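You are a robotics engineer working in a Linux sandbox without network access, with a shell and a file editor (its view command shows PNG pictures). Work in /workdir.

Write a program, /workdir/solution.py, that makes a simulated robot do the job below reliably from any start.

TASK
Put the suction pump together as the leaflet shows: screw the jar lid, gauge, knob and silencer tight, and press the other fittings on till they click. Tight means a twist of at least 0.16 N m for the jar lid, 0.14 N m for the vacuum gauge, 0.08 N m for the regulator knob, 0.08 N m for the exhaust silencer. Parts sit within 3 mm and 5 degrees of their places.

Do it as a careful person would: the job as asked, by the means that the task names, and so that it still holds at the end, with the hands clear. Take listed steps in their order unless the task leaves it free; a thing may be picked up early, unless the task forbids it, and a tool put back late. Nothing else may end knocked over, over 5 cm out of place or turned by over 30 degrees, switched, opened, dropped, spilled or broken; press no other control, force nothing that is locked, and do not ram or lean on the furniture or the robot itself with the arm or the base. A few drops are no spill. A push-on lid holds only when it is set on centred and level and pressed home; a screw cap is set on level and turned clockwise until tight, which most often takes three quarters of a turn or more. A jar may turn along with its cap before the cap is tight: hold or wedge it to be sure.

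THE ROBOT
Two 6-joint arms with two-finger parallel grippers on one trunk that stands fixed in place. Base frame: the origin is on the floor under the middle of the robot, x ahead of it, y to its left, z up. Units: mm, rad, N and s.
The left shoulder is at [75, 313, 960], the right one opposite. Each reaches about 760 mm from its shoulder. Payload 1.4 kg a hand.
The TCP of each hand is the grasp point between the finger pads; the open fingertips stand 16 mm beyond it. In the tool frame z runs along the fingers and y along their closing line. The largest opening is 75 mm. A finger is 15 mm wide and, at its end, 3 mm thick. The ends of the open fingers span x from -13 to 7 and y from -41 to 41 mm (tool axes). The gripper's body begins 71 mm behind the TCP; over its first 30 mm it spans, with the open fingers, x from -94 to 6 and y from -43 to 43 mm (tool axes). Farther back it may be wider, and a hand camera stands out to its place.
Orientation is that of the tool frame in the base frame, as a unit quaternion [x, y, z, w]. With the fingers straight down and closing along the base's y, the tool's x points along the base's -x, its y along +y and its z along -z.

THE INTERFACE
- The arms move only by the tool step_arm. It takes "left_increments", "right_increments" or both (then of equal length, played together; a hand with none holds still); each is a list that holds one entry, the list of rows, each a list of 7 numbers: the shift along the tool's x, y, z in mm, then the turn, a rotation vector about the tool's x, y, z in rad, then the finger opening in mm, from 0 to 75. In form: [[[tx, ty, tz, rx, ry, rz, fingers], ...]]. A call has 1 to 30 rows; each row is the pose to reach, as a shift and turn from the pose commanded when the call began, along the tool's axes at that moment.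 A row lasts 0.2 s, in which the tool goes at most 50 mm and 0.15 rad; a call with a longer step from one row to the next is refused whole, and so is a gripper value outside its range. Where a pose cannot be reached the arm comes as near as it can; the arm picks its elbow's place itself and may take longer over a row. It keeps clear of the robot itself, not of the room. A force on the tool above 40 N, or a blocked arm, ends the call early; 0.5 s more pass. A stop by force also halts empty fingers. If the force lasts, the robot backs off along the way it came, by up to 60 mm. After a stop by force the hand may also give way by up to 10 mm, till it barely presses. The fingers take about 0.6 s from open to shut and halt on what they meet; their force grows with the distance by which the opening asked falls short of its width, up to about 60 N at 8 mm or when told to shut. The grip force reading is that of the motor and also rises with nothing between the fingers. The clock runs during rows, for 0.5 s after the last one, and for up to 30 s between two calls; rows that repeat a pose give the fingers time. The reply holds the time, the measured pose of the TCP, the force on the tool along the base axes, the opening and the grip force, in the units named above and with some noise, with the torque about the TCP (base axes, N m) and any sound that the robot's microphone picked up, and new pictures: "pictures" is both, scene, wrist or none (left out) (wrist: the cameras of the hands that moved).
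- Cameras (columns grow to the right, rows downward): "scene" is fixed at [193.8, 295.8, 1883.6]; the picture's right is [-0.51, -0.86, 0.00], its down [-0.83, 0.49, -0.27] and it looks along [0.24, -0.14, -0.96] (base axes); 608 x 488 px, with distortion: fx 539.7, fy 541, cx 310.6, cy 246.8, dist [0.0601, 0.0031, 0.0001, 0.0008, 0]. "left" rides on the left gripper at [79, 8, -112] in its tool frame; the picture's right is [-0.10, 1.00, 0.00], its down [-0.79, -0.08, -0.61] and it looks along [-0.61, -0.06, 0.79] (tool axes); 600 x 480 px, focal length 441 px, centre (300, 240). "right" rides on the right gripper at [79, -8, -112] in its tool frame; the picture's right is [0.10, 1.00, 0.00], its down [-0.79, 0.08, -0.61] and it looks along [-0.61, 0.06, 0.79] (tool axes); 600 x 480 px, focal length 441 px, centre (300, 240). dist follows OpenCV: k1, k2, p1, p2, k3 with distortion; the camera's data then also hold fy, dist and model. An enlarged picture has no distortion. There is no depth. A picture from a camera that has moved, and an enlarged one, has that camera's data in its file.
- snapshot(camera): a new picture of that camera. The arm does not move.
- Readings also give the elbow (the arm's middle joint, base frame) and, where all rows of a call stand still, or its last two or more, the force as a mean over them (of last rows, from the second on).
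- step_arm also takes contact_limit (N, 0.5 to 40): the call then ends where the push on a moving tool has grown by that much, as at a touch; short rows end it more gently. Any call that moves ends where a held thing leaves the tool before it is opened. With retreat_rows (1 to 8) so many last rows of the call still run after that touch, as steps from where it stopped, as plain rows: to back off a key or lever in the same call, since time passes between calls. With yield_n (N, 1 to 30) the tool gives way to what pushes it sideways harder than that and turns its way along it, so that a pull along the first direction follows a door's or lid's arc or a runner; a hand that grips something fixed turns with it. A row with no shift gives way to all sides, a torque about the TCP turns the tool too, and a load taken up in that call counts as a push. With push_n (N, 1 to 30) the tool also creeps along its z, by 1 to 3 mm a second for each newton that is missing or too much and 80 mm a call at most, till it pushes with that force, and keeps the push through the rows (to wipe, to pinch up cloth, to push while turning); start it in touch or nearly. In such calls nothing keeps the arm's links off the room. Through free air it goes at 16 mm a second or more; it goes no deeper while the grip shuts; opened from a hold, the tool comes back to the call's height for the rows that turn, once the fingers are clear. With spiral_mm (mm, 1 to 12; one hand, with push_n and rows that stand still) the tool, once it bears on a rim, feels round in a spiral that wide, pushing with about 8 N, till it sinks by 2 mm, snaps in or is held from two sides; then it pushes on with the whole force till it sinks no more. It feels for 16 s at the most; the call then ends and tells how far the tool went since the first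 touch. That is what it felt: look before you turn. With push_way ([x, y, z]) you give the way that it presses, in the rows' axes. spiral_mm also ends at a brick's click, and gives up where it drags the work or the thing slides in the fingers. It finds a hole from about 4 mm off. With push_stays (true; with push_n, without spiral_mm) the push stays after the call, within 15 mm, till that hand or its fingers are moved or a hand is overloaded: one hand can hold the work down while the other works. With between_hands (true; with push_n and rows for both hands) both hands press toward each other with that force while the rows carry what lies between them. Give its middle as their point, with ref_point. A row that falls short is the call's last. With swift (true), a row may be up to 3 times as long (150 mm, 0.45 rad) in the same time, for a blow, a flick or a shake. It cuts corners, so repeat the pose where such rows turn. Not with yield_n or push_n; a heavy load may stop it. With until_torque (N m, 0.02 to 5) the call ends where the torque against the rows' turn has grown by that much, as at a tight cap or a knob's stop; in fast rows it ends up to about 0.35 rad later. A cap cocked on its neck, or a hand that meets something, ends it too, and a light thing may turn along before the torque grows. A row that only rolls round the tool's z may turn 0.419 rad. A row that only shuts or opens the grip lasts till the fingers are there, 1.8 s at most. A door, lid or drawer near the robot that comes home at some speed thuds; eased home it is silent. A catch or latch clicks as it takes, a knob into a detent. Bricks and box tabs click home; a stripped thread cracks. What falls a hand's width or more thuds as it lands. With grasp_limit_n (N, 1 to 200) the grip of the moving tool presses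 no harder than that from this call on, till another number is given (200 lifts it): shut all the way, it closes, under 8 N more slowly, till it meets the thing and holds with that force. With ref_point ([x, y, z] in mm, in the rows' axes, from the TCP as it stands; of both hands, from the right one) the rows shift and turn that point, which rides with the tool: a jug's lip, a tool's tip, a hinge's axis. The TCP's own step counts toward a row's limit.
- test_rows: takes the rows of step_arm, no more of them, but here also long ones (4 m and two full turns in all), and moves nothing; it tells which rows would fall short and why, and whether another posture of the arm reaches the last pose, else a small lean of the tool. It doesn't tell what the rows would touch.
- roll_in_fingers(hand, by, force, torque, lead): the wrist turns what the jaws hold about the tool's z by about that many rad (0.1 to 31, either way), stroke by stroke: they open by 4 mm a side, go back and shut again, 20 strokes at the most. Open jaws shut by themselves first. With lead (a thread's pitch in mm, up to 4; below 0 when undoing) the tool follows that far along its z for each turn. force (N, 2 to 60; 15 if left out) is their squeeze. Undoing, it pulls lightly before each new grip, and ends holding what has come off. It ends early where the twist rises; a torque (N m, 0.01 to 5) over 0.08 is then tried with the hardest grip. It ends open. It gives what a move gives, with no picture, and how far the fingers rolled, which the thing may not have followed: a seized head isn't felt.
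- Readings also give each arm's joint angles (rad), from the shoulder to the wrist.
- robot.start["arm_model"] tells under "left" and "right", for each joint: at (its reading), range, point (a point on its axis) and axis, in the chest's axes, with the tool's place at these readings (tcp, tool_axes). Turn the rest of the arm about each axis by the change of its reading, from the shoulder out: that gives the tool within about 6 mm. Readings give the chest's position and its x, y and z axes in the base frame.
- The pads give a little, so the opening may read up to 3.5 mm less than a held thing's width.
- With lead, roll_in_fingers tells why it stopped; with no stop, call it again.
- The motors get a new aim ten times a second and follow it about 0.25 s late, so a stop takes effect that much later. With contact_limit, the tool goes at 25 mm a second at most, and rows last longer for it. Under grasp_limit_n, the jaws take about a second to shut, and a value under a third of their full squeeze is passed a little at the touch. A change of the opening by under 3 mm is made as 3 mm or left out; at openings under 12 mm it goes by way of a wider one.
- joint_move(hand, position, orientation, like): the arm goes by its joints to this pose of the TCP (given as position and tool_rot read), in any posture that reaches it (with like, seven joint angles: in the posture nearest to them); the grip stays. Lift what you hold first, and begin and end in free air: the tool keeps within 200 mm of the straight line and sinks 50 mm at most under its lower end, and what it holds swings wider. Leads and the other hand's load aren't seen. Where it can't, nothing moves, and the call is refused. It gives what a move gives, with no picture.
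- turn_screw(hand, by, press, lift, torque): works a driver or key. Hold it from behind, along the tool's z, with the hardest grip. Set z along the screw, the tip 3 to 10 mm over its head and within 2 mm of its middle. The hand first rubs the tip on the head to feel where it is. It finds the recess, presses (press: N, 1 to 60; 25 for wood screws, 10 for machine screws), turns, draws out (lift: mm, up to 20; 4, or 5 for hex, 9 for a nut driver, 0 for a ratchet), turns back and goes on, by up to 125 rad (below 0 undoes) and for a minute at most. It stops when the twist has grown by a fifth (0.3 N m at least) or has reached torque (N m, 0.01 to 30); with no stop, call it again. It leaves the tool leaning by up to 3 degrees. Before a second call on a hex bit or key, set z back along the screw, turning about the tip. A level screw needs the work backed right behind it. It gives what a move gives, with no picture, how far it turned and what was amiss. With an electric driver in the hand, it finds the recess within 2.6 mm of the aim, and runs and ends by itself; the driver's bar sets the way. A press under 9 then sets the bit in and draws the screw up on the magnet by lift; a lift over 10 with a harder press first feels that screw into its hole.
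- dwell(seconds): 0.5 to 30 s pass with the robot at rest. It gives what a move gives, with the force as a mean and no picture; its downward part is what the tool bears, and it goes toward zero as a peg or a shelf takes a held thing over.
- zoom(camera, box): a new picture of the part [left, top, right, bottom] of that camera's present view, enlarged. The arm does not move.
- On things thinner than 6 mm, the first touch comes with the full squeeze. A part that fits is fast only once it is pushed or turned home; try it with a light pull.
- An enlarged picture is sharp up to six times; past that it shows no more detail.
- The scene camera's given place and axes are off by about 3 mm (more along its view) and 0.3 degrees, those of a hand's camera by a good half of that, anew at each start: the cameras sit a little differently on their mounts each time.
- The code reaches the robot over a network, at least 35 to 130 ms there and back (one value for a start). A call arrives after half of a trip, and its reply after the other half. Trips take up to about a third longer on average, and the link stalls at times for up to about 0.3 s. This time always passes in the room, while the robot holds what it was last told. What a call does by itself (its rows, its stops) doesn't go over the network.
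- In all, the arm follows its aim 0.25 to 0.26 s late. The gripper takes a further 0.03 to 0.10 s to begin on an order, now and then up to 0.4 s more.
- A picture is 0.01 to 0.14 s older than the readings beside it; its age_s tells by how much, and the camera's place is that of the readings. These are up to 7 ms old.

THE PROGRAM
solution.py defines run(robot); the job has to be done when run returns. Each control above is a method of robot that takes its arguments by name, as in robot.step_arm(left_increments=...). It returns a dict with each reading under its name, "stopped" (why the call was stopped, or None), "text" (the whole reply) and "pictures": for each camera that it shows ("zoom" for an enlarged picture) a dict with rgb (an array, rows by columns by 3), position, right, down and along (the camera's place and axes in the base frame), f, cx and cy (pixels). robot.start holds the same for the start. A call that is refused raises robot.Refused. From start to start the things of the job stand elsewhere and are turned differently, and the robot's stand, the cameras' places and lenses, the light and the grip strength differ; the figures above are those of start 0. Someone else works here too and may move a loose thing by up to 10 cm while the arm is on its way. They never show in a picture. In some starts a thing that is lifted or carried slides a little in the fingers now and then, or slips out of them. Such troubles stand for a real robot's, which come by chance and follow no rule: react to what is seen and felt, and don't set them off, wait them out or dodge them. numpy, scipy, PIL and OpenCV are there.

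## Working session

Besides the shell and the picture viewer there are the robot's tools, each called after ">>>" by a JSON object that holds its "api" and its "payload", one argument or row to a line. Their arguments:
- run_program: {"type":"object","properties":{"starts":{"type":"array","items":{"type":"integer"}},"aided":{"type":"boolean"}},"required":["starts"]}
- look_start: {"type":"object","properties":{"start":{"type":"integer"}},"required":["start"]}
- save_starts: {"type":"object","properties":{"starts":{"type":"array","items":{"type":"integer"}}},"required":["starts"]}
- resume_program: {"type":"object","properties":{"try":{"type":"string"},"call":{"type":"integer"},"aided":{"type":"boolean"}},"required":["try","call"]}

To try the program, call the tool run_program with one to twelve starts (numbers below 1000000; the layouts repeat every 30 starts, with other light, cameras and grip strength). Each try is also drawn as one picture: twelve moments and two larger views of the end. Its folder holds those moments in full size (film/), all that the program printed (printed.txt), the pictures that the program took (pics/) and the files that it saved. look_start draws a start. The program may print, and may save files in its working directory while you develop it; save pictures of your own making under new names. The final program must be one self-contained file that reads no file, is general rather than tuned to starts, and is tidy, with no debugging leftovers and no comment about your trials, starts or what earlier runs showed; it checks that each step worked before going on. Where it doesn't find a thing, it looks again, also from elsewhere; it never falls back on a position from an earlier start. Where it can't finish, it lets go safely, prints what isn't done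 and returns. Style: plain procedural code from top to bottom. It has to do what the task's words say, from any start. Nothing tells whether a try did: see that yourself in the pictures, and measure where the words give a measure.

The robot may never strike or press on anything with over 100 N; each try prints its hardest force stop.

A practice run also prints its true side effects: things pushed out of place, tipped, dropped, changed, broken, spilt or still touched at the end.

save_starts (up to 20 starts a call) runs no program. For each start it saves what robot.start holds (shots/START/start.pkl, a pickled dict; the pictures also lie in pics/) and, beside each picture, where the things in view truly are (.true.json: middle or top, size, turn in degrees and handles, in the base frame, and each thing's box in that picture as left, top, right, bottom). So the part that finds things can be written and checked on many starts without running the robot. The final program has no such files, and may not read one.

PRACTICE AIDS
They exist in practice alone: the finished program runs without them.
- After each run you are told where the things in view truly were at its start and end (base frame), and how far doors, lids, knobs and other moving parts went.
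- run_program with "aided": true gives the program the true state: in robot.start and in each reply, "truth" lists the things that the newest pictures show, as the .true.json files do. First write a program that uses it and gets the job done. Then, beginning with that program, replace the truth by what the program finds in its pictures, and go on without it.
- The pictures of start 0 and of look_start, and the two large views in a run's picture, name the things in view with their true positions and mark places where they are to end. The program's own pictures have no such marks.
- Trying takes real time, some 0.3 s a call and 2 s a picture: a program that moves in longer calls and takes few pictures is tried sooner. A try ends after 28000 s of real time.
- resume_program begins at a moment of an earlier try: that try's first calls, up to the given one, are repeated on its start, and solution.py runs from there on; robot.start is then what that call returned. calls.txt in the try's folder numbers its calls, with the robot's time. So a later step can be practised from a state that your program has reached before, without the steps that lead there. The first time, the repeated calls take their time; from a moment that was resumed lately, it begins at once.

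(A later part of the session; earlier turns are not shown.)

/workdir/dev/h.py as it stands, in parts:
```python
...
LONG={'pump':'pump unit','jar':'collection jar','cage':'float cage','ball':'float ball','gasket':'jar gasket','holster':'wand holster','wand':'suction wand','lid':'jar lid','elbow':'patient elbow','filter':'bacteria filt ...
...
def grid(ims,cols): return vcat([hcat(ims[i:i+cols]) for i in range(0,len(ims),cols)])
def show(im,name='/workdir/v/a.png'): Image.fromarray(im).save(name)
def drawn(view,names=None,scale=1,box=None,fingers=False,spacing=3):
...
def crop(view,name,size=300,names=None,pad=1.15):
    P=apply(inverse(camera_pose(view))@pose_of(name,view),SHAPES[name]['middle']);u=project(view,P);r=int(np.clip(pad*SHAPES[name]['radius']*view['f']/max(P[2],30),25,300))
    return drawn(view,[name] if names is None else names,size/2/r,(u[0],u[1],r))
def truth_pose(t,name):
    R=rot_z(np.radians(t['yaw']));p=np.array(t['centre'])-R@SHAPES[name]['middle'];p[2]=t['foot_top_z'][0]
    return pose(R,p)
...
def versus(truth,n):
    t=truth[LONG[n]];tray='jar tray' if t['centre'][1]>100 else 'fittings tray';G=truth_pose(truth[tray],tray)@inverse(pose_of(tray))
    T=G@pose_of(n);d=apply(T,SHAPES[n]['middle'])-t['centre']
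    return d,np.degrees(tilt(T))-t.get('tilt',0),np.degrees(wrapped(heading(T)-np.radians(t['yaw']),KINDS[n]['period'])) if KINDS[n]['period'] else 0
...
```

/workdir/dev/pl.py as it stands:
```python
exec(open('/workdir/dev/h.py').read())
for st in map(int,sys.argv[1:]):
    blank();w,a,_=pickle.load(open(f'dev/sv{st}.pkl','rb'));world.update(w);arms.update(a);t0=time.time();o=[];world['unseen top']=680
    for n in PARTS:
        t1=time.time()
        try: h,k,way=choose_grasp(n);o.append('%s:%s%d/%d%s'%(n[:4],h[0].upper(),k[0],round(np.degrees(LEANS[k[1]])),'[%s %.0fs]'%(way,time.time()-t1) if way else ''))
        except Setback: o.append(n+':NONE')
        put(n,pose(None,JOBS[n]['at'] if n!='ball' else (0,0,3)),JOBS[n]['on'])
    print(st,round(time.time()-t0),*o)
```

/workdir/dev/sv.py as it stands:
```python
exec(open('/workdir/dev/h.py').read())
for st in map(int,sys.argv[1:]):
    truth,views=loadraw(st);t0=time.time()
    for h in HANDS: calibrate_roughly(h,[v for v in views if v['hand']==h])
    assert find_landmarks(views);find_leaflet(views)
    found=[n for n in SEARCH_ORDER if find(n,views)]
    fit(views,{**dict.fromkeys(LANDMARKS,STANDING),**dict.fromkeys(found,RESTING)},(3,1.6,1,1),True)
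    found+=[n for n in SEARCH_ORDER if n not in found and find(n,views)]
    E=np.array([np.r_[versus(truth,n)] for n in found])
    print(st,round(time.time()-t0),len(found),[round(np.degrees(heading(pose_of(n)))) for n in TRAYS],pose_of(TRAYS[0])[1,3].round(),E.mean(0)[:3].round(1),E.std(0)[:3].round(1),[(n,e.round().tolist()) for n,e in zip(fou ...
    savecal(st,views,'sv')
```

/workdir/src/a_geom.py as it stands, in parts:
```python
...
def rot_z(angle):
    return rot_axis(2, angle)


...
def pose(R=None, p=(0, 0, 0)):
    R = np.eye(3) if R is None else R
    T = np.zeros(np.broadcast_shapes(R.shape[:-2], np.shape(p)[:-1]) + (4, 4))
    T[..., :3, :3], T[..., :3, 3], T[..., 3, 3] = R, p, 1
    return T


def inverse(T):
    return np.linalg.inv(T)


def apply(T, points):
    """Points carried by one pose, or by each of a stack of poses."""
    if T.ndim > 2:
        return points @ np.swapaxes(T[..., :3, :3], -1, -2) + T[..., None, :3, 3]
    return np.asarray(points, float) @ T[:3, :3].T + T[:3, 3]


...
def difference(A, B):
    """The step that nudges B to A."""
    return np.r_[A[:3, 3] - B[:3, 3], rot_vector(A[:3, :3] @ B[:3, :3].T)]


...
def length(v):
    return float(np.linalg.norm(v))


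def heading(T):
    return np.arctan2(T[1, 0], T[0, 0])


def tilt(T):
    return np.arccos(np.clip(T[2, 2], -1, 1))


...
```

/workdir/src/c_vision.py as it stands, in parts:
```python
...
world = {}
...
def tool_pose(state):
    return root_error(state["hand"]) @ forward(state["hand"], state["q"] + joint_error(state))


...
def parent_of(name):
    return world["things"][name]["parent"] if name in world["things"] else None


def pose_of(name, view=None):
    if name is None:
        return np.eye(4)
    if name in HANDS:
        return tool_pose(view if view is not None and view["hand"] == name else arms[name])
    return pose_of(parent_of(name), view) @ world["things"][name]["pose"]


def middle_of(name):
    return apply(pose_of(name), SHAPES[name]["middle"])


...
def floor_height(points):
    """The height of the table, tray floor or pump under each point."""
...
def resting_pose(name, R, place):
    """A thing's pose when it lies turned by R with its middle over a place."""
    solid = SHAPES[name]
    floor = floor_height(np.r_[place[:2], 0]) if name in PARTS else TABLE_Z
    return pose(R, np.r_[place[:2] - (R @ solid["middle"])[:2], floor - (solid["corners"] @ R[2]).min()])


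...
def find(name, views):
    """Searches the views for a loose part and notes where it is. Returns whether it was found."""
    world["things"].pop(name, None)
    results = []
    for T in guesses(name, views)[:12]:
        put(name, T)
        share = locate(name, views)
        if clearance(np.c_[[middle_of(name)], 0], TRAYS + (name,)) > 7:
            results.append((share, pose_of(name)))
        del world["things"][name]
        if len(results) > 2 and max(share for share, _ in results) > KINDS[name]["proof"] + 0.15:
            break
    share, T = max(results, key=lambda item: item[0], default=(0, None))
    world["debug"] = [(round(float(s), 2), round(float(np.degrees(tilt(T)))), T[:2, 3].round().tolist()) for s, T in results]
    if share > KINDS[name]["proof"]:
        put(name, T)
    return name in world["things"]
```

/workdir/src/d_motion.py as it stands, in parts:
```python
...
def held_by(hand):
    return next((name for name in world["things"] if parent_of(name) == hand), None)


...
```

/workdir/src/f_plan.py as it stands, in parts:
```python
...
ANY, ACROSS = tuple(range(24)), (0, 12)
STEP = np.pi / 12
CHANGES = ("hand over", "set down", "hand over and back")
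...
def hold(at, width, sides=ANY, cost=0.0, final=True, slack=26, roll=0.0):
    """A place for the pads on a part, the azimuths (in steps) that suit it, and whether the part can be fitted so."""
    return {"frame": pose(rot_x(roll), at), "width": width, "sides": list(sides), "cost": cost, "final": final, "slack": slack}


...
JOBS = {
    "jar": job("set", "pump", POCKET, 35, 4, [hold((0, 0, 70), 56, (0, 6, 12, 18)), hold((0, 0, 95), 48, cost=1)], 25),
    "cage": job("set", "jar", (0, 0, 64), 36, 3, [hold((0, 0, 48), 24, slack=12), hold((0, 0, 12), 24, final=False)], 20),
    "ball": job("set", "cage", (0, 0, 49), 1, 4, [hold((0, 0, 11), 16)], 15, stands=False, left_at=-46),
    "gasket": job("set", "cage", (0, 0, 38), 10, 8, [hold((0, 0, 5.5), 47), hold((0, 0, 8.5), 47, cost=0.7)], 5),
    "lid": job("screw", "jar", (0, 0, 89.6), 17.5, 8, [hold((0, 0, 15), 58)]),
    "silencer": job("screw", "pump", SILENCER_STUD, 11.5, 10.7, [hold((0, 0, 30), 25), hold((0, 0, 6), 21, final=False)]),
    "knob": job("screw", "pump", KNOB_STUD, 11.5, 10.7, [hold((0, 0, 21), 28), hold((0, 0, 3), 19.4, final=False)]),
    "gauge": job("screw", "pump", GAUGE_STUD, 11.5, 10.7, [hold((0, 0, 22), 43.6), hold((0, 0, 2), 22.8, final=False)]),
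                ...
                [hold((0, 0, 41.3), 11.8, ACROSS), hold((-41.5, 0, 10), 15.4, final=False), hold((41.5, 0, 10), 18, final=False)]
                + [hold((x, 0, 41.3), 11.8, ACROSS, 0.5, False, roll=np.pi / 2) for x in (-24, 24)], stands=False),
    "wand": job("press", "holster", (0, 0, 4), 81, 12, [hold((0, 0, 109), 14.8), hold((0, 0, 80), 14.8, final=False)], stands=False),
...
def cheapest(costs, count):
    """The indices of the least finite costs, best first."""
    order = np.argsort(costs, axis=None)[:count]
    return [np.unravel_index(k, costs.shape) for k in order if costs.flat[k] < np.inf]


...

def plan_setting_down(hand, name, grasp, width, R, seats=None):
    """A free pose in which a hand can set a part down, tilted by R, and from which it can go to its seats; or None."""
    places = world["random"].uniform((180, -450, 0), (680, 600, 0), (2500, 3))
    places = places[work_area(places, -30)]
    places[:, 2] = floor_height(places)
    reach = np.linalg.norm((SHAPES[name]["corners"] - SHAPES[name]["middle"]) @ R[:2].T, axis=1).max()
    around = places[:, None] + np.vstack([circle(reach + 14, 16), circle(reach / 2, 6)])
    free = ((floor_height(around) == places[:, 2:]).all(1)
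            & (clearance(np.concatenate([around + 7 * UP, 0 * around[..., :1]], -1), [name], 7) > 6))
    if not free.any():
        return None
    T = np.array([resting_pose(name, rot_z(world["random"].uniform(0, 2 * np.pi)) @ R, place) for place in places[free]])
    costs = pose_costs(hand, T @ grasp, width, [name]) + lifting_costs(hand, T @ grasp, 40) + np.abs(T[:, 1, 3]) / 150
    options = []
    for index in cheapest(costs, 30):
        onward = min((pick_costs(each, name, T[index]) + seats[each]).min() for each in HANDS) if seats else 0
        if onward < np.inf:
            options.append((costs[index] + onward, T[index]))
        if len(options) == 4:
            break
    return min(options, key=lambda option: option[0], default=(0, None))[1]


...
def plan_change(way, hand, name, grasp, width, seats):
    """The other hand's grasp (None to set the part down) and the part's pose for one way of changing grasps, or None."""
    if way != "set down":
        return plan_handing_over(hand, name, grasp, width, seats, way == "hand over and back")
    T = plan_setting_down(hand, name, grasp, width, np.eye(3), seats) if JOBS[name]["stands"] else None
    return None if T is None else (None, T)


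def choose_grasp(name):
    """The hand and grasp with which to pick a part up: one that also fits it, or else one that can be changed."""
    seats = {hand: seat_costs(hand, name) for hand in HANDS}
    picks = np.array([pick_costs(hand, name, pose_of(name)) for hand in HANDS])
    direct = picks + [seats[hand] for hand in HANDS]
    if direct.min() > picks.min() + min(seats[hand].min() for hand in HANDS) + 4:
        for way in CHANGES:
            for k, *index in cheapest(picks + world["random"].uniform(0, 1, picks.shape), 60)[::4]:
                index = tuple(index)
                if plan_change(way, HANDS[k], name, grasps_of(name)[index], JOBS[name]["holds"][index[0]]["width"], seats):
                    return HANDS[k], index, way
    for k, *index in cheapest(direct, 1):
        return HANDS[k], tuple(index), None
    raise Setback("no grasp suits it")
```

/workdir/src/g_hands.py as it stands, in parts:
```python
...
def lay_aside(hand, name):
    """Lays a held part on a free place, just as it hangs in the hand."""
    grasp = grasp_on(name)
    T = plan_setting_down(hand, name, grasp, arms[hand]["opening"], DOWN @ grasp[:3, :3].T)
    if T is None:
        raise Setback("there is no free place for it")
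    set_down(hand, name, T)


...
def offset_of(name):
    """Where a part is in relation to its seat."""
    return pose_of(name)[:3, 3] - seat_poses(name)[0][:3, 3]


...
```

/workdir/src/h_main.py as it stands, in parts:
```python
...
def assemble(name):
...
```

```bash
cd /workdir && python - <<'EOF'
p='/workdir/src/c_vision.py';s=open(p).read()
s=s.replace('''    floor = floor_height(np.r_[place[:2], 0]) if name in PARTS else TABLE_Z
    return pose(R, np.r_[place[:2] - (R @ solid["middle"])[:2], floor - (solid["corners"] @ R[2]).min()])''','''    height = floor_height(np.r_[place[:2], 0]) - (solid["corners"] @ R[2]).min() if name in PARTS else TABLE_Z
    return pose(R, np.r_[place[:2] - (R @ solid["middle"])[:2], height])''')
s=s.replace('''    world["debug"] = [(round(float(s), 2), round(float(np.degrees(tilt(T)))), T[:2, 3].round().tolist()) for s, T in results]
''','')
open(p,'w').write(s)
p='/workdir/src/f_plan.py';s=open(p).read()
s=s.replace('''[hold((0, 0, 30), 25), hold((0, 0, 6), 21, final=False)]),''','''
                    [hold((0, 0, 30), 25), hold((0, 0, 21), 25, cost=0.5), hold((0, 0, 37), 25, cost=1.5), hold((0, 0, 6), 21, final=False),
                     hold((0, 0, 20), 40, ACROSS, 1.5, False, roll=np.pi / 2)]),''').replace('11.5, 10.7, \n','11.5, 10.7,\n')
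s=s.replace('''roll=np.pi / 2) for x in (-24, 24)], stands=False),''','''roll=np.pi / 2) for x in (-24, 24)]),''')
s=s.replace('''def plan_setting_down(''','''def ways_to_rest(name, grasp):
    """The turns in which a held part can lie or stand, the one in which the tool comes most steeply first."""
    rests = KINDS[name]["rests"][0 if JOBS[name]["stands"] else 1:]
    spins = rot_z(np.arange(0, 6.28, KINDS[name]["period"] or STEP))
    rests = [min(R @ spins, key=lambda R: R[2] @ grasp[:3, 2]) for R in rests]
    return sorted(rests, key=lambda R: R[2] @ grasp[:3, 2])


def plan_setting_down(''')
s=s.replace('15, stands=False, left_at=-46','15, left_at=-46')
s=s.replace('''    T = plan_setting_down(hand, name, grasp, width, np.eye(3), seats) if JOBS[name]["stands"] else None
    return None if T is None else (None, T)
''','''    for R in ways_to_rest(name, grasp)[:2]:
        T = plan_setting_down(hand, name, grasp, width, R, seats) if R[2] @ grasp[:3, 2] < -0.2 else None
        if T is not None:
            return None, T
    return None
''')
s=s.replace('''        for way in CHANGES:
            for k, *index in cheapest(picks + world["random"].uniform(0, 1, picks.shape), 60)[::4]:
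''','''        picks += world["random"].uniform(0, 1, picks.shape)
        for way in CHANGES:
            for k, *index in cheapest(np.where(picks == picks.min(-1, keepdims=True), picks, np.inf), 6 if way == "set down" else 40):
''')
open(p,'w').write(s)
p='/workdir/src/g_hands.py';s=open(p).read()
s=s.replace('''DOWN @ grasp[:3, :3].T)''','''ways_to_rest(name, grasp)[0])''').replace('''"""Lays a held part on a free place, just as it hangs in the hand."""''','''"""Lays a held part on a free place."""''')
open(p,'w').write(s)
EOF
export OMP_NUM_THREADS=1 OPENBLAS_NUM_THREADS=1
(python dev/sv.py 0 1 2 3 4 > /tmp/a.txt 2>&1; python dev/pl.py 0 1 2 3 4 >> /tmp/a.txt 2>&1) & (python dev/sv.py 7 8 9 11 13 > /tmp/b.txt 2>&1; python dev/pl.py 7 8 9 11 13 >> /tmp/b.txt 2>&1) & wait; cat /tmp/a.txt /tmp/b.txt
```

```text
0 72 14 [-91, -91] 489.0 [-0.5  0.5  0.4] [0.8 0.8 0.7] []
1 78 14 [-90, -83] 354.0 [-0.8 -1.   0.6] [0.8 0.7 0.6] []
2 86 14 [-89, -92] 298.0 [ 1.  -1.  -0.2] [0.7 0.7 0.5] []
3 101 14 [-87, -87] 446.0 [ 0.9 -0.4  0.6] [1.2 1.  0.5] [('holster', [3.0, -2.0, -0.0, 0.0, 0.0])]
4 95 14 [-100, -90] 340.0 [ 1.6 -1.1 -0.3] [0.9 1.1 1.2] [('elbow', [0.0, -3.0, 0.0, 0.0, -1.0]), ('cage', [3.0, -2.0, -0.0, 0.0, 0.0]), ('handle', [3.0, 1.0, -4.0, -7.0, -1.0])]
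0 11 jar:L0/30 cage:L0/30 ball:L0/0 gask:L0/10 lid:L0/20 sile:R3/-90[hand over 1s] knob:L0/40 gaug:L0/30 elbo:L0/0[set down 1s] filt:L0/20 hols:L0/40 pipe:R0/20[set down 5s] wand:R0/30 hand:R4/48[hand over 1s]
1 5 jar:L0/30 cage:L0/40 ball:L0/10 gask:L0/40 lid:L0/40 sile:R0/90 knob:R0/30 gaug:R0/30 elbo:L0/0[set down 0s] filt:R0/30 hols:L0/40 pipe:R1/-33[hand over 0s] wand:R0/30 hand:R0/40
2 59 jar:L0/10 cage:L0/20 ball:L0/0 gask:L0/10 lid:L0/10 sile:R1/75 knob:R0/-11 gaug:R0/10 elbo:L0/10 filt:R0/-33 hols:L0/20 pipe:R1/90[hand over 0s] wand:R1/-50[hand over 1s] hand:R2/-90[hand over and back 53s]
3 6 jar:L0/30 cage:L0/30 ball:L0/0 gask:L0/30 lid:L0/30 sile:R0/-50 knob:L0/30 gaug:R0/30 elbo:L0/30 filt:L0/48 hols:L0/40[set down 2s] pipe:R2/-90[hand over 0s] wand:R0/90 hand:R1/-90[hand over 1s]
4 6 jar:L0/20 cage:L0/30 ball:L0/0 gask:L0/10 lid:L0/10 sile:R0/90 knob:R0/20 gaug:R0/40 elbo:L0/-11 filt:R0/30 hols:L0/-11 pipe:R2/-90[hand over 0s] wand:R0/30 hand:R1/-70[hand over 0s]
7 71 14 [-87, -92] 344.0 [ 0.7 -0.6 -0.1] [1.1 0.7 0.6] [('cage', [3.0, -2.0, -0.0, 0.0, 0.0])]
8 71 14 [-93, -90] 481.0 [ 0.5 -0.5  0.7] [0.8 1.  1. ] []
9 85 14 [-86, -90] 363.0 [ 0.5 -0.8  0.3] [0.9 0.8 0.6] []
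11 92 14 [-90, -89] 460.0 [ 0.7 -1.   0.6] [1.4 0.9 0.7] [('jar', [2.0, -2.0, 2.0, 1.0, -0.0]), ('holster', [4.0, -1.0, -0.0, 0.0, 0.0]), ('cage', [3.0, -3.0, 0.0, 1.0, 0.0])]
13 90 14 [-93, -87] 344.0 [ 0.3 -0.7  0.1] [1.  1.1 0.6] []
7 7 jar:L0/20 cage:L0/20 ball:L0/0 gask:L0/20 lid:L0/20 sile:R0/75 knob:R0/10 gaug:R0/10 elbo:L0/20 filt:R0/20 hols:L0/-22 pipe:R0/-11[set down 2s] wand:R0/30 hand:R0/20
8 7 jar:L0/10 cage:L0/10 ball:L0/0 gask:L0/0 lid:L0/10 sile:R3/90[hand over 1s] knob:L0/30 gaug:L0/20 elbo:L1/0 filt:L0/10 hols:L0/30 pipe:R0/30 wand:R0/20 hand:L0/40
9 20 jar:L1/63 cage:L0/55 ball:L0/0 gask:L1/55 lid:L0/10[set down 1s] sile:R4/180[hand over 1s] knob:L0/40 gaug:R0/30 elbo:L0/40[set down 13s] filt:R0/40 hols:L0/48[set down 2s] pipe:R1/-33[hand over 0s] wand:R0/55 hand:R0/30
11 7 jar:L0/10 cage:L0/20 ball:L0/0 gask:L0/0 lid:L0/10 sile:R4/-150[hand over 1s] knob:L0/10 gaug:R0/10 elbo:L0/0 filt:L0/10 hols:L0/30 pipe:R1/-90[hand over 1s] wand:R1/-50[hand over 1s] hand:L5/-150[hand over 1s]
13 7 jar:L0/20 cage:L0/30 ball:L0/0 gask:L0/20 lid:L0/20 sile:R0/75 knob:R0/40 gaug:R0/20 elbo:L0/0[set down 1s] filt:R0/20 hols:L0/30 pipe:R2/110[hand over 0s] wand:R0/20 hand:R0/10
```

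```bash
cd /workdir && cat > dev/wrap.py <<'EOF'
"""dev wrapper: exec after h.py. Proxy logs all calls; checkpoints; diagnostics."""
import json,copy,traceback
class Proxy:
    def __init__(s,robot): s.r=robot;s.start=robot.start;s.Refused=robot.Refused;s.n=0;s.log=[];s.t=robot.start.get('t',0);s.real=0;s.last=robot.start;s.truth={t['name']:t for t in robot.start.get('truth',[])};s.fresh=set()
    def __getattr__(s,name):
        def call(**kw):
            t0=time.time();s.n+=1
            r=getattr(s.r,name)(**kw);s.real+=time.time()-t0;s.t=r.get('t',s.t)
            if 'truth' in r: s.fresh={t['name'] for t in r['truth']}
            for t in r.get('truth',[]): s.truth[t['name']]=t
            s.log.append((name,kw,{k:v for k,v in r.items() if k!='pictures'}))
            if name!='snapshot':
                s.last=r
                x=[l[:110] for l in r['text'].splitlines() if not l.startswith(('left_','right_','chest','t:','left joints','right joints'))]
                if x: say('TEXT',*x)
            return r
        return call
def say(*a): print('%4.0f #%d'%(world['robot'].t,world['robot'].n),*a,flush=True)
def state(): return copy.deepcopy(({k:v for k,v in world.items() if k not in('robot','views')},arms))
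def checkpoint():
    R=world['robot'];pickle.dump((state(),R.n,R.truth),open(f'cp_{R.n}.pkl','wb'))
def restore(robot,path):
    (w,a),n,truth=pickle.load(open(path,'rb'));world.update(w);arms.update(a);world['robot']=robot;robot.n=n;robot.truth={**truth,**robot.truth}
LOOKS={};MOVES=[];NOW=[None]
def off_truth(n):
    tr=world['robot'].truth
    if n is None or LONG[n] not in world['robot'].fresh or n not in world['things']: return ''
    ref=min(LANDMARKS,key=lambda l:length(middle_of(l)-middle_of(n)))
    if LONG[ref] not in tr: return ''
    t=tr[LONG[n]];G=truth_pose(tr[LONG[ref]],ref);G[2,3]=TABLE_Z;T=G@inverse(pose_of(ref))@pose_of(n)
    return 'd%s tilt %.0f/%s'%((apply(T,SHAPES[n]['middle'])-t['centre']).round().astype(int),np.degrees(tilt(T)),t.get('tilt'))
def wrap(name,after=None,before=None):
    f=globals()[name]
    def g(*a,**k):
        x=before(*a,**k) if before else None
        r=f(*a,**k)
        if after: after(r,x,*a,**k)
        return r
    globals()[name]=g
SUP={}
wrap('fit',lambda r,x,*a,**k:SUP.update(r))
def _looked(view,before,hand):
    n=world['robot'].n;m=held_by(hand)
    LOOKS[n]=({**view,'image':view['image'].astype(np.float16)},before,state(),NOW[0],copy.deepcopy(world['robot'].truth))
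    say('look',hand[0],'pump %.2f/%d'%SUP['pump'],*(['held %.2f/%d'%SUP[m]] if m else []),off_truth(NOW[0]),'e%d'%(1e3*np.abs(view['error']).max()))
wrap('look',_looked,lambda *a:state())
def _drove(r,x,hand,commands,**o):
    a=arms[hand];MOVES.append(dict(n=world['robot'].n,hand=hand,q0=x[0],c0=x[1],q=a['q'].copy(),c=a['command'].copy(),push=a['push'].copy(),rows=len(commands),by=sys._getframe(2).f_code.co_name))
wrap('drive',_drove,lambda hand,*a,**k:(arms[hand]['q'].copy(),arms[hand]['command'].copy()))
def _miss(hand,goal,point,weights):
    o=pose(None,apply(inverse(goal),point));return difference(goal@o,tool_pose(arms[hand])@o)
wrap('trim',lambda r,x,*a:say('trim',x[0][:3].round(1),'->',_miss(*a)[:3].round(1),'%.1fdeg'%np.degrees(length(_miss(*a)[3:5])),world['robot'].n-x[1]),lambda *a:(_miss(*a),world['robot'].n))
def _adv(name): NOW[0]=name;checkpoint();say('==',name,parent_of(name) if name in world['things'] else 'MISSING')
wrap('advance',None,_adv)
wrap('choose_grasp',lambda r,x,n:say('grasp',r[0],r[1][0],round(np.degrees(LEANS[r[1][1]])),r[1][2],r[2]))
wrap('plan_strokes',lambda r,x,n:say('strokes',r[0],round(np.degrees(LEANS[r[1][1]])),round(np.degrees(r[2]))))
wrap('take',lambda r,x,h,n,i:say('took',arms[h]['opening'],x),lambda h,n,i:'%.2f/%d '%SUP[n]+off_truth(n))
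wrap('lead_in',lambda r,x,h,n,*a:say('lead_in',r,offset_of(n).round(1),'F',arms[h]['force'].round()))
wrap('bear',lambda r,x,h,f,*a:say('bear',f,offset_of(NOW[0]).round(1) if held_by(h) else '','%.1fdeg'%np.degrees(tilt(pose_of(NOW[0]))) if held_by(h) else '','F',arms[h]['force'].round()))
wrap('turn',lambda r,x,h,n,T,an,*a,**k:k.get('swift') or say('turn',r,'%.0f/%.0f'%(np.degrees(-heading(tool_pose(arms[h])@inverse(T)))%360,np.degrees(an[-1])),'Mz',world['robot'].last[h+'_moment'][2],'grip',world['robot'].last[h+'_grip_force']))
def _surveyed(r,x):
    tr=world['robot'].truth
    say('survey',[n for n in PARTS if n not in world['things']],[(n,np.r_[versus(tr,n)].round().tolist()) for n in PARTS if tr and n in world['things'] and LONG[n] in tr and (length(versus(tr,n)[0])>5 or abs(versus(tr,n)[1])>4 or abs(versus(tr,n)[2])>6)])
wrap('survey',_surveyed)
def dump():
    pickle.dump(LOOKS,open('looks.pkl','wb'));pickle.dump((MOVES,world['robot'].log),open('log.pkl','wb'))
_run=run
def dev_run(robot,body=None):
    robot=Proxy(robot);sys.stdout=open('o.txt','w');t0=time.time()
    try: (body or _run)(robot)
    except Exception: print(traceback.format_exc()[-1500:])
    say('end; real %.0f in calls %.0f'%(time.time()-t0,robot.real));dump();sys.stdout.flush()
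def resume(path,names):
    def body(robot):
        restore(robot,glob.glob('/workdir/runs/%s*/cp_%s.pkl'%tuple(path.split(':')))[0])
        for name in names: assemble(name)
    return lambda robot:dev_run(robot,body)
run=dev_run
EOF
cat > dev/lk.py <<'EOF'
"""lk.py RUN i j k: draw looks (call numbers); suffix c = crop round the current part"""
exec(open('/workdir/dev/h.py').read())
L=pickle.load(open(glob.glob(f'/workdir/runs/{sys.argv[1]}*/looks.pkl')[0],'rb'));ims=[]
ids=sys.argv[2:]
for i in ids:
    v,b,(w,a),n,tr=L[int(i.rstrip('cr'))];world.clear();world.update(w);arms.update(a);v['image']=v['image'].astype(np.float32)
    ims.append(crop(v,n,400,list(w['things']),1.8) if i[-1]=='c' else crop(v,n,400,[],1.8) if i[-1]=='r' else drawn(v,scale=1 if len(ids)<3 else 0.7))
if os.path.exists('/workdir/v/a.png'): os.remove('/workdir/v/a.png')
show(grid(ims,3))
EOF
cat > solution.py <<'EOF'
exec(open('/workdir/dev/h.py').read());exec(open('/workdir/dev/wrap.py').read())
def run(robot): dev_run(robot)
EOF
python -c "
exec(open('/workdir/solution.py').read());print('ok')"; df -h /workdir | tail -1; du -sh runs
```

```text
ok
/dev/vda        252G  3.6G   78G   5% /
1.7G	runs
```

>>> {"api": "run_program", "payload": {
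  "starts": [7,8],
  "aided": true
}}

```text
start 7: the program ran to its end; ended at 4150 s after 2533 calls; force stops 0; side effects: su handle is still touched; picture: runs/026_start7/film.png
truly, at the start (base frame, mm): pump unit middle [382.0, 15.0, 799.0], turned 172.0 degrees; collection jar middle [479.0, 422.0, 794.0], turned -65.0 degrees; float cage middle [568.0, 438.0, 764.0], turned -167.0 degrees; float ball middle [407.0, 254.0, 753.0], turned -88.0 degrees; jar gasket middle [403.0, 338.0, 756.0], turned -88.0 degrees; wand holster middle [534.0, 323.0, 786.0], turned 34.0 degrees; jar lid middle [395.0, 418.0, 764.0], turned -88.0 degrees; patient elbow middle [309.0, 274.0, 757.0], turned -88.0 degrees; link pipe middle [263.0, -246.0, 766.0], turned -60.0 degrees; vacuum gauge middle [441.0, -311.0, 759.0], turned -92.0 degrees; regulator knob middle [330.0, -326.0, 758.0], turned -52.0 degrees; exhaust silencer middle [368.0, -188.0, 757.0], turned 16.0 degrees; carrying handle middle [545.0, -185.0, 775.0], turned 35.0 degrees; jar tray middle [408.0, 339.0, 752.0], turned -88.0 degrees; fittings tray middle [412.0, -254.0, 762.0], turned -92.0 degrees
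truly, at the end (base frame, mm): pump unit middle [438.0, 79.0, 799.0], turned -163.0 degrees; collection jar middle [522.0, 105.0, 810.0], turned -73.0 degrees; float ball middle [407.0, 254.0, 753.0], turned -87.0 degrees; jar gasket middle [403.0, 338.0, 756.0], turned -88.0 degrees; wand holster middle [348.0, -210.0, 756.0], turned 11.0 degrees; jar lid middle [522.0, 105.0, 870.0], turned 31.0 degrees; patient elbow middle [535.0, 82.0, 889.0], turned 28.0 degrees; bacteria filter middle [443.0, 81.0, 867.0], turned -56.0 degrees; link pipe middle [483.0, 93.0, 900.0], turned -163.0 degrees; regulator knob middle [387.0, 116.0, 857.0], turned -7.0 degrees; exhaust silencer middle [342.0, 25.0, 863.0], turned -104.0 degrees; carrying handle middle [185.0, 450.0, 988.0], turned 51.0 degrees; jar tray middle [408.0, 339.0, 752.0], turned -87.0 degrees; fittings tray middle [411.0, -250.0, 762.0], turned -92.0 degrees

start 8: the program ran to its end; ended at 1428 s after 936 calls; force stops 0; side effects: none; picture: runs/026_start8/film.png
truly, at the start (base frame, mm): pump unit middle [404.0, 151.0, 799.0], turned 36.0 degrees; collection jar middle [421.0, 553.0, 794.0], turned -93.0 degrees; float cage middle [445.0, 405.0, 768.0], turned 74.0 degrees; float ball middle [316.0, 393.0, 753.0], turned -93.0 degrees; jar gasket middle [321.0, 478.0, 756.0], turned -93.0 degrees; wand holster middle [530.0, 361.0, 783.0], turned -147.0 degrees; suction wand middle [457.0, -238.0, 813.0], turned -90.0 degrees; jar lid middle [321.0, 558.0, 764.0], turned -93.0 degrees; patient elbow middle [222.0, 424.0, 757.0], turned -93.0 degrees; bacteria filter middle [310.0, -78.0, 767.0], turned 84.0 degrees; link pipe middle [368.0, -270.0, 766.0], turned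 59.0 degrees; vacuum gauge middle [412.0, -62.0, 759.0], turned 12.0 degrees; regulator knob middle [417.0, -172.0, 758.0], turned -34.0 degrees; exhaust silencer middle [276.0, -161.0, 756.0], turned 12.0 degrees; carrying handle middle [502.0, -126.0, 775.0], turned -45.0 degrees; fittings tray middle [357.0, -153.0, 762.0], turned -90.0 degrees
truly, at the end (base frame, mm): pump unit middle [404.0, 151.0, 799.0], turned 37.0 degrees; collection jar middle [537.0, 363.0, 768.0], turned -91.0 degrees; float ball middle [304.0, 394.0, 753.0], turned -96.0 degrees; jar gasket middle [312.0, 479.0, 756.0], turned -95.0 degrees; wand holster middle [549.0, 302.0, 752.0], turned -57.0 degrees; suction wand middle [457.0, -238.0, 813.0], turned -90.0 degrees; jar lid middle [330.0, 104.0, 817.0], turned 139.0 degrees; patient elbow middle [211.0, 427.0, 757.0], turned -95.0 degrees; bacteria filter middle [310.0, -78.0, 767.0], turned 84.0 degrees; link pipe middle [368.0, -270.0, 766.0], turned 59.0 degrees; vacuum gauge middle [412.0, -62.0, 759.0], turned 12.0 degrees; regulator knob middle [417.0, -172.0, 758.0], turned -34.0 degrees; exhaust silencer middle [276.0, -161.0, 756.0], turned 12.0 degrees; carrying handle middle [502.0, -126.0, 775.0], turned -45.0 degrees; suction pump leaflet middle [689.0, 234.0, 873.0], turned -88.0 degrees; jar tray middle [316.0, 478.0, 752.0], turned -95.0 degrees
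```

```bash
cd /workdir; wc -l runs/026*/o.txt; head -75 runs/026_start8/o.txt | cut -c1-150; tail -3 runs/026_start8/o.txt
```

```text
  795 runs/026_start7/o.txt
  449 runs/026_start8/o.txt
 1244 total
 166 #80 survey [] []
 166 #80 == jar None
 166 #80 grasp left 0 10 0 None
 182 #82 look l pump 0.00/0 d[ 1 -2  2] tilt 0/0 e5
 185 #83 trim [ 0.2 -0.6 -1.6] -> [ 0.2 -0.6 -1.6] 0.3deg 0
 186 #84 took 55.8 0.38/480 d[-1 -1  1] tilt 0/0
 188 #85 == jar left
 194 #87 look l pump 0.46/204 held 0.44/493 d[1 0 1] tilt 0/0 e2
 196 #89 look l pump 0.46/219 held 0.36/483 d[0 0 1] tilt 0/0 e3
 200 #92 trim [ 0.8 -1.5  0.9] -> [ 0.3 -0.5 -0.3] 0.4deg 3
 204 #94 lead_in True [0.4 0.3 0.7] F [-1.  1.  3.]
 207 #96 == jar pump
 207 #97 look l pump 0.48/282 d[ 0 -1  0] tilt 0/0 e2
   seat jar 0.43 [-0.7  1.9  0.5] 1.3
 207 #97 == cage None
 207 #97 grasp left 0 10 1 None
 212 #99 look l pump 0.63/25 d[ 27 -32   7] tilt 0/72 e0
cage: it isn't where it was
 214 #100 == cage MISSING
 234 #109 == cage None
 234 #109 grasp left 0 55 18 None
 246 #111 look l pump 0.00/0 d[-2  1  0] tilt 71/71 e2
 253 #116 trim [-34.6 -34.8 -68.4] -> [-43.2 -15.7 -45.5] 14.0deg 4
cage: the fingers closed to 30 mm, which isn't its width
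 256 #118 == cage None
 256 #118 grasp left 0 55 18 None
 259 #120 look l pump 0.00/0 d[ 7 -1  0] tilt 71/71 e5
cage: it has shifted
 259 #120 == cage None
 259 #120 grasp left 0 55 18 None
 262 #122 look l pump 0.00/0 d[0 2 0] tilt 71/71 e2
 268 #127 trim [-0.1  3.1  1.1] -> [ 0.3 -0.2  0.6] 0.3deg 4
 270 #128 took 22.8 0.35/196 d[-1  3  0] tilt 71/71
 272 #129 == cage left
 277 #131 look l pump 0.62/75 held 0.41/397 d[ 1 -1  1] tilt 3/3 e1
 279 #133 look l pump 0.61/140 held 0.42/398 d[ 2 -1  0] tilt 1/2 e4
 281 #134 trim [ 2.8 -0.5  7.4] -> [-0.2  0.3 -1.5] 0.8deg 1
 286 #136 lead_in True [-2.   1.2 -6.4] F [-0.  1.  2.]
 289 #138 == cage jar
 289 #139 look l pump 0.67/145 d[ 3 -1 64] tilt 0/0 e2
   seat cage 0.11 [-0.5  1.7 -0.3] 4.8
cage: it isn't on its seat
 289 #139 == cage MISSING
 390 #201 == cage MISSING
 492 #259 == cage MISSING
 592 #317 == cage MISSING
 692 #375 == cage MISSING
 792 #433 == cage MISSING
 894 #491 == cage MISSING
 994 #549 == cage MISSING
1094 #607 == cage MISSING
1192 #665 == lid None
1192 #665 grasp left 0 10 9 None
1204 #667 look l pump 0.00/0 d[ 4 -4  1] tilt 0/0 e1
lid: it has shifted
1204 #667 == lid None
1204 #667 grasp left 0 10 9 None
1206 #669 look l pump 0.00/0 d[-3 -1  2] tilt 0/0 e4
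1208 #670 trim [-0.  -0.1 -1. ] -> [-0.  -0.1 -1. ] 0.3deg 0
1210 #671 took 57.1 0.60/327 d[-4 -2  2] tilt 0/0
1211 #672 == lid left
1217 #674 look l pump 0.58/192 held 0.43/326 d[ 1 -1  1] tilt 1/1 e2
1219 #676 look l pump 0.51/188 held 0.41/322 d[ 1 -1  0] tilt 0/0 e1
1220 #677 trim [1.3 0.7 1.3] -> [ 0.4 -0.   0.8] 0.4deg 1
1224 #679 lead_in True [-1.6 -0.7  2.1] F [ 0. -0.  1.]
1227 #680 turn False 44/45 Mz 0.05 grip 28.4
1228 #681 bear 0 [-2.6  4.8 -1.2] 0.3deg F [-1.  0. -1.]
1232 #683 == lid jar
1232 #683 strokes left 0 180
1237 #685 look l pump 0.63/387 d[ 4 -6 56] tilt 0/3 e6
lid: it has come off its thread
1247 #688 == lid MISSING
1253 #691 TEXT left hand out of reach, approached as far as the arm can: row 13 (row 13: the arm would meet the robot's body;
1259 #695 TEXT left hand out of reach, approached as far as the arm can: row 2 (row 2: joint 4 at its end (1 is at the should
1260 #697 TEXT left hand out of reach, approached as far as the arm can: row 1 (row 1: joint 4 at its end (1 is at the should
parking: row 1 steps farther than a row can; nothing moved
Not fitted: cage, ball, gasket, lid, silencer, knob, gauge, elbow, filter, holster, pipe, wand, handle
1428 #936 end; real 1342 in calls 1038
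```

```bash
cd /workdir && python dev/lk.py 026_start8 97 99 111 && grep -v "^.\{5\}#[0-9]* trim" runs/026_start7/o.txt | head -150 | cut -c1-130
```

```text
 163 #80 survey [] []
 163 #80 == jar None
 163 #80 grasp left 0 20 0 None
 180 #82 look l pump 0.00/0 d[ 0 -3  0] tilt 1/0 e2
 185 #85 took 55.9 0.36/445 d[-2 -2  2] tilt 0/0
 187 #86 == jar left
 192 #88 look l pump 0.75/169 held 0.34/474 d[ 1 -1  0] tilt 1/0 e3
 194 #90 look l pump 0.76/213 held 0.35/491 d[-1  1  1] tilt 1/0 e4
 200 #93 lead_in True [-1.3  0.5  0.9] F [-1.  1.  4.]
 203 #95 == jar pump
 203 #96 look l pump 0.74/248 d[0 0 0] tilt 0/0 e2
   seat jar 0.41 [-1.4  0.7 -1.8] 0.7
 203 #96 == cage None
 203 #96 grasp left 0 20 1 None
 206 #97 TEXT stopped in row 10 (left hand): the held thing left the tool; the commanded pose is now the measured one
cage: the left arm was stopped in row 10 (left hand): the held thing left the tool; the commanded pose is now the measured one
 208 #99 == cage None
 208 #99 grasp left 0 20 1 None
 211 #101 look l pump 0.00/0 d[-4 -4  0] tilt 0/0 e1
 218 #107 took 22.9 0.39/272 d[-2 -2  1] tilt 1/0
 220 #108 == cage left
 225 #110 look l pump 0.01/41 held 0.42/273 d[60 95  0] tilt 0/0 e2
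 228 #112 look l pump 0.14/110 held 0.42/276 d[56 74  1] tilt 1/1 e3
 238 #118 lead_in False [11.9 -4.6 19.1] F [ 1. -1.  6.]
 241 #120 look l pump 0.06/28 held 0.47/325 d[58 74  1] tilt 10/12 e1
 248 #124 lead_in False [ 3.5 -0.8 35.4] F [0. 1. 4.]
 250 #126 look l pump 0.04/16 held 0.31/327 d[63 71  2] tilt 7/8 e4
 257 #131 lead_in False [ 5.4 -2.9 36.5] F [0. 1. 4.]
 259 #133 look l pump 0.04/16 held 0.37/361 d[60 70  1] tilt 2/2 e1
 264 #136 lead_in False [ 8.7 -4.5 36.4] F [0. 0. 4.]
 266 #138 look l pump 0.05/9 held 0.39/362 d[60 70  1] tilt 3/3 e1
 271 #142 lead_in False [ 5.6 -4.  36.2] F [-1.  0.  3.]
 273 #144 look l pump 0.01/14 held 0.35/367 d[55 77  0] tilt 3/3 e3
 277 #147 lead_in False [ 7.  -2.  35.1] F [0. 1. 3.]
 279 #149 look l pump 0.00/0 held 0.38/370 d[55 80  0] tilt 1/2 e4
 286 #154 lead_in False [ 2.5 -1.8 35.6] F [-0. -0.  3.]
cage: it doesn't go in
 287 #155 == cage left
 289 #157 look l pump 0.00/0 held 0.43/377 d[51 85  1] tilt 1/1 e3
 291 #159 look l pump 0.00/0 held 0.39/375 d[53 85  1] tilt 0/1 e1
 295 #162 lead_in False [ 3.5 -3.  35.8] F [-1.  0.  4.]
 297 #164 look l pump 0.00/0 held 0.40/371 d[55 83  1] tilt 2/2 e2
 303 #168 lead_in False [ 5.4 -4.5 35. ] F [-0. -0.  2.]
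 305 #170 look l pump 0.00/4 held 0.40/376 d[56 80  2] tilt 1/2 e1
 309 #173 lead_in False [ 6.5 -4.4 34.8] F [1. 0. 2.]
 311 #175 look l pump 0.00/0 held 0.38/378 d[55 79  2] tilt 1/2 e1
 316 #179 lead_in False [ 6.3 -2.6 33.5] F [ 1. -0.  2.]
 318 #181 look l pump 0.00/0 held 0.39/377 d[51 79  1] tilt 1/1 e0
 324 #186 lead_in False [ 4.1 -0.6 33.7] F [1. 0. 1.]
 326 #188 look l pump 0.00/0 held 0.43/376 d[53 80  2] tilt 1/1 e3
 335 #194 lead_in False [17.4 -9.8 19.9] F [-1.  2.  6.]
 338 #196 look l pump 0.00/0 held 0.43/361 d[54 78  0] tilt 4/5 e3
 352 #202 lead_in False [14.8 -5.4 18.9] F [-1.  2.  5.]
cage: it doesn't go in
 354 #203 == cage left
 355 #205 look l pump 0.00/0 held 0.41/363 d[57 81  3] tilt 6/5 e5
 358 #207 look l pump 0.00/0 held 0.46/388 d[52 78  1] tilt 1/1 e2
 362 #210 lead_in False [ 5.  -2.2 33.7] F [ 0. -0.  1.]
 364 #212 look l pump 0.00/0 held 0.32/348 d[51 80  1] tilt 1/1 e1
 372 #217 lead_in False [14.5 -8.7 19.4] F [-0.  0.  5.]
 374 #219 look l pump 0.00/0 held 0.44/279 d[51 80  1] tilt 4/5 e0
 381 #224 lead_in False [ 4.7 -3.4 34.6] F [1. 0. 2.]
 382 #226 look l pump 0.00/0 held 0.49/371 d[52 85  2] tilt 2/3 e1
 387 #229 lead_in False [ 5.6 -1.8 33.1] F [ 1. -0.  2.]
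 389 #231 look l pump 0.00/0 held 0.43/281 d[43 87  2] tilt 1/0 e1
 402 #237 lead_in False [ 1.8 -9.8  7. ] F [ 0. -2.  1.]
 404 #239 look l pump 0.00/0 held 0.33/356 d[43 92  0] tilt 4/2 e2
 412 #245 lead_in False [ 5.2 -4.  16.1] F [-7.  3. 19.]
 415 #247 look l pump 0.00/0 held 0.33/360 d[43 92  5] tilt 2/6 e4
 424 #253 lead_in False [ 3.7 -1.8 25.2] F [-10.   6.  26.]
cage: it doesn't go in
 426 #254 == cage left
 428 #256 look l pump 0.00/0 held 0.39/338 d[41 95  2] tilt 4/7 e0
 430 #258 look l pump 0.00/7 held 0.41/339 d[ 38 101   2] tilt 1/2 e3
 439 #264 lead_in True [ 0.6 -1.9  0.5] F [-0.  0.  2.]
 440 #265 TEXT heard: thud
 442 #266 == cage jar
 442 #267 look l pump 0.02/134 d[ 33 241  85] tilt 0/70 e5
   seat cage 0.03 [-0.3  0.3 -5.3] 1.0
cage: it isn't on its seat
 442 #267 == cage MISSING
 558 #333 == cage None
 558 #333 grasp right 0 90 18 None
 575 #335 look r pump 0.13/252 d[ 2 -3 -1] tilt 71/70 e3
 583 #341 took 22.6 0.28/313 d[ 1  1 -1] tilt 71/70
 585 #342 == cage right
 590 #344 look r pump 0.00/0 held 0.48/356 d[28 83  4] tilt 3/1 e0
 592 #346 look r pump 0.01/44 held 0.45/295 d[32 80  3] tilt 1/2 e1
 599 #350 lead_in False [ 6.9  4.2 21.1] F [-2. -0.  4.]
 601 #352 look r pump 0.03/42 held 0.45/328 d[31 74  5] tilt 3/2 e2
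 610 #357 lead_in False [ 5.9  6.4 21.9] F [-1. -1.  6.]
 612 #359 look r pump 0.01/43 held 0.44/329 d[30 69  7] tilt 3/3 e2
 620 #364 lead_in False [5.4 1.1 2.9] F [-1. -1.  8.]
 623 #366 look r pump 0.01/76 held 0.31/271 d[24 71  6] tilt 4/14 e0
 631 #372 lead_in False [4.4 0.5 4.6] F [ 0. -1.  2.]
 633 #374 look r pump 0.01/46 held 0.36/271 d[29 67  7] tilt 3/16 e2
 638 #377 lead_in False [ 3.7  0.4 10.6] F [-1. -2.  1.]
 641 #379 look r pump 0.12/58 held 0.45/279 d[27 62  7] tilt 19/19 e7
cage: row 5 steps farther than a row can; nothing moved
 643 #381 == cage right
 645 #383 look r pump 0.00/0 held 0.40/343 d[26 58  3] tilt 1/1 e2
 647 #385 look r pump 0.00/15 held 0.42/340 d[19 58  2] tilt 0/1 e5
 655 #390 lead_in True [0.6 1.  1.3] F [0. 1. 2.]
 658 #392 == cage jar
 658 #393 look r pump 0.00/80 d[  3 142  89] tilt 0/71 e3
   seat cage 0.11 [ 1.3 -0.5 -1.6] 2.2
cage: it isn't on its seat
 658 #393 == cage MISSING
 766 #456 == cage MISSING
 863 #514 == cage None
 863 #514 grasp right 1 -70 5 hand over
 877 #516 look r pump 0.04/242 d[33 43 -1] tilt 71/71 e0
 886 #522 took 23.3 0.45/187 d[33 44  0] tilt 71/71
 888 #523 == cage right
 893 #525 look r pump 0.75/191 held 0.69/246 d[0 0 0] tilt 62/63 e2
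 900 #527 look l pump 0.00/0 d[0 0 0] tilt 62/63 e1
 906 #531 took 22.6 0.65/204 d[-1 -2  2] tilt 63/63
 914 #535 look l pump 0.63/79 held 0.51/327 d[ 0 -4 -1] tilt 1/1 e3
 920 #539 == lid None
 920 #539 grasp left 0 20 8 None
 933 #543 look l pump 0.00/0 d[3 2 0] tilt 0/0 e5
 939 #547 took 57.0 0.58/327 d[0 0 0] tilt 0/0
 940 #548 == lid left
 944 #550 look l pump 0.41/117 held 0.35/315 d[-1 -1 -1] tilt 1/0 e3
 946 #552 look l pump 0.47/193 held 0.37/317 d[ 0 -1 -1] tilt 0/2 e6
 950 #554 lead_in True [ 0.9 -0.4  3.6] F [ 1. -1.  1.]
 954 #555 turn False 45/45 Mz 0.07 grip 30.9
 955 #556 bear 0 [ 0.4 -2.9  3.5] 0.4deg F [-2.  1.  1.]
 958 #558 == lid jar
 958 #558 strokes left 20 135
 964 #560 look l pump 0.78/182 d[-1  1 -1] tilt 0/0 e3
 972 #563 turn False 135/135 Mz 0.1 grip 20.2
 984 #567 turn False 136/135 Mz 0.05 grip 20.3
 995 #571 turn False 135/135 Mz 0.09 grip 20.2
1005 #575 TEXT stopped in row 16 (left hand): the torque grew by the amount asked; the commanded pose is now the measured one
1007 #577 turn True 96/135 Mz 0.05 grip 18.4
1014 #581 TEXT stopped in row 4 (left hand): the torque grew by the amount asked; the commanded pose is now the measured one
1015 #583 turn True 7/135 Mz 0.01 grip 17.5
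1018 #586 look l pump 0.73/218 d[0 1 3] tilt 0/0 e4
   seat lid 0.63 [-0.2 -0.2  0.1] 0.3
1018 #586 == silencer None
1018 #586 grasp right 0 75 18 None
1029 #589 look r pump 0.00/0 d[52 42 -1] tilt 90/90 e4
silencer: it isn't where it was
1029 #589 == silencer MISSING
1049 #598 == silencer None
1049 #598 grasp right 0 63 17 None
1059 #601 look r pump 0.00/0 d[2 0 0] tilt 90/90 e4
1067 #607 took 23.7 0.45/128 d[1 0 0] tilt 90/90
1069 #608 == silencer right
```

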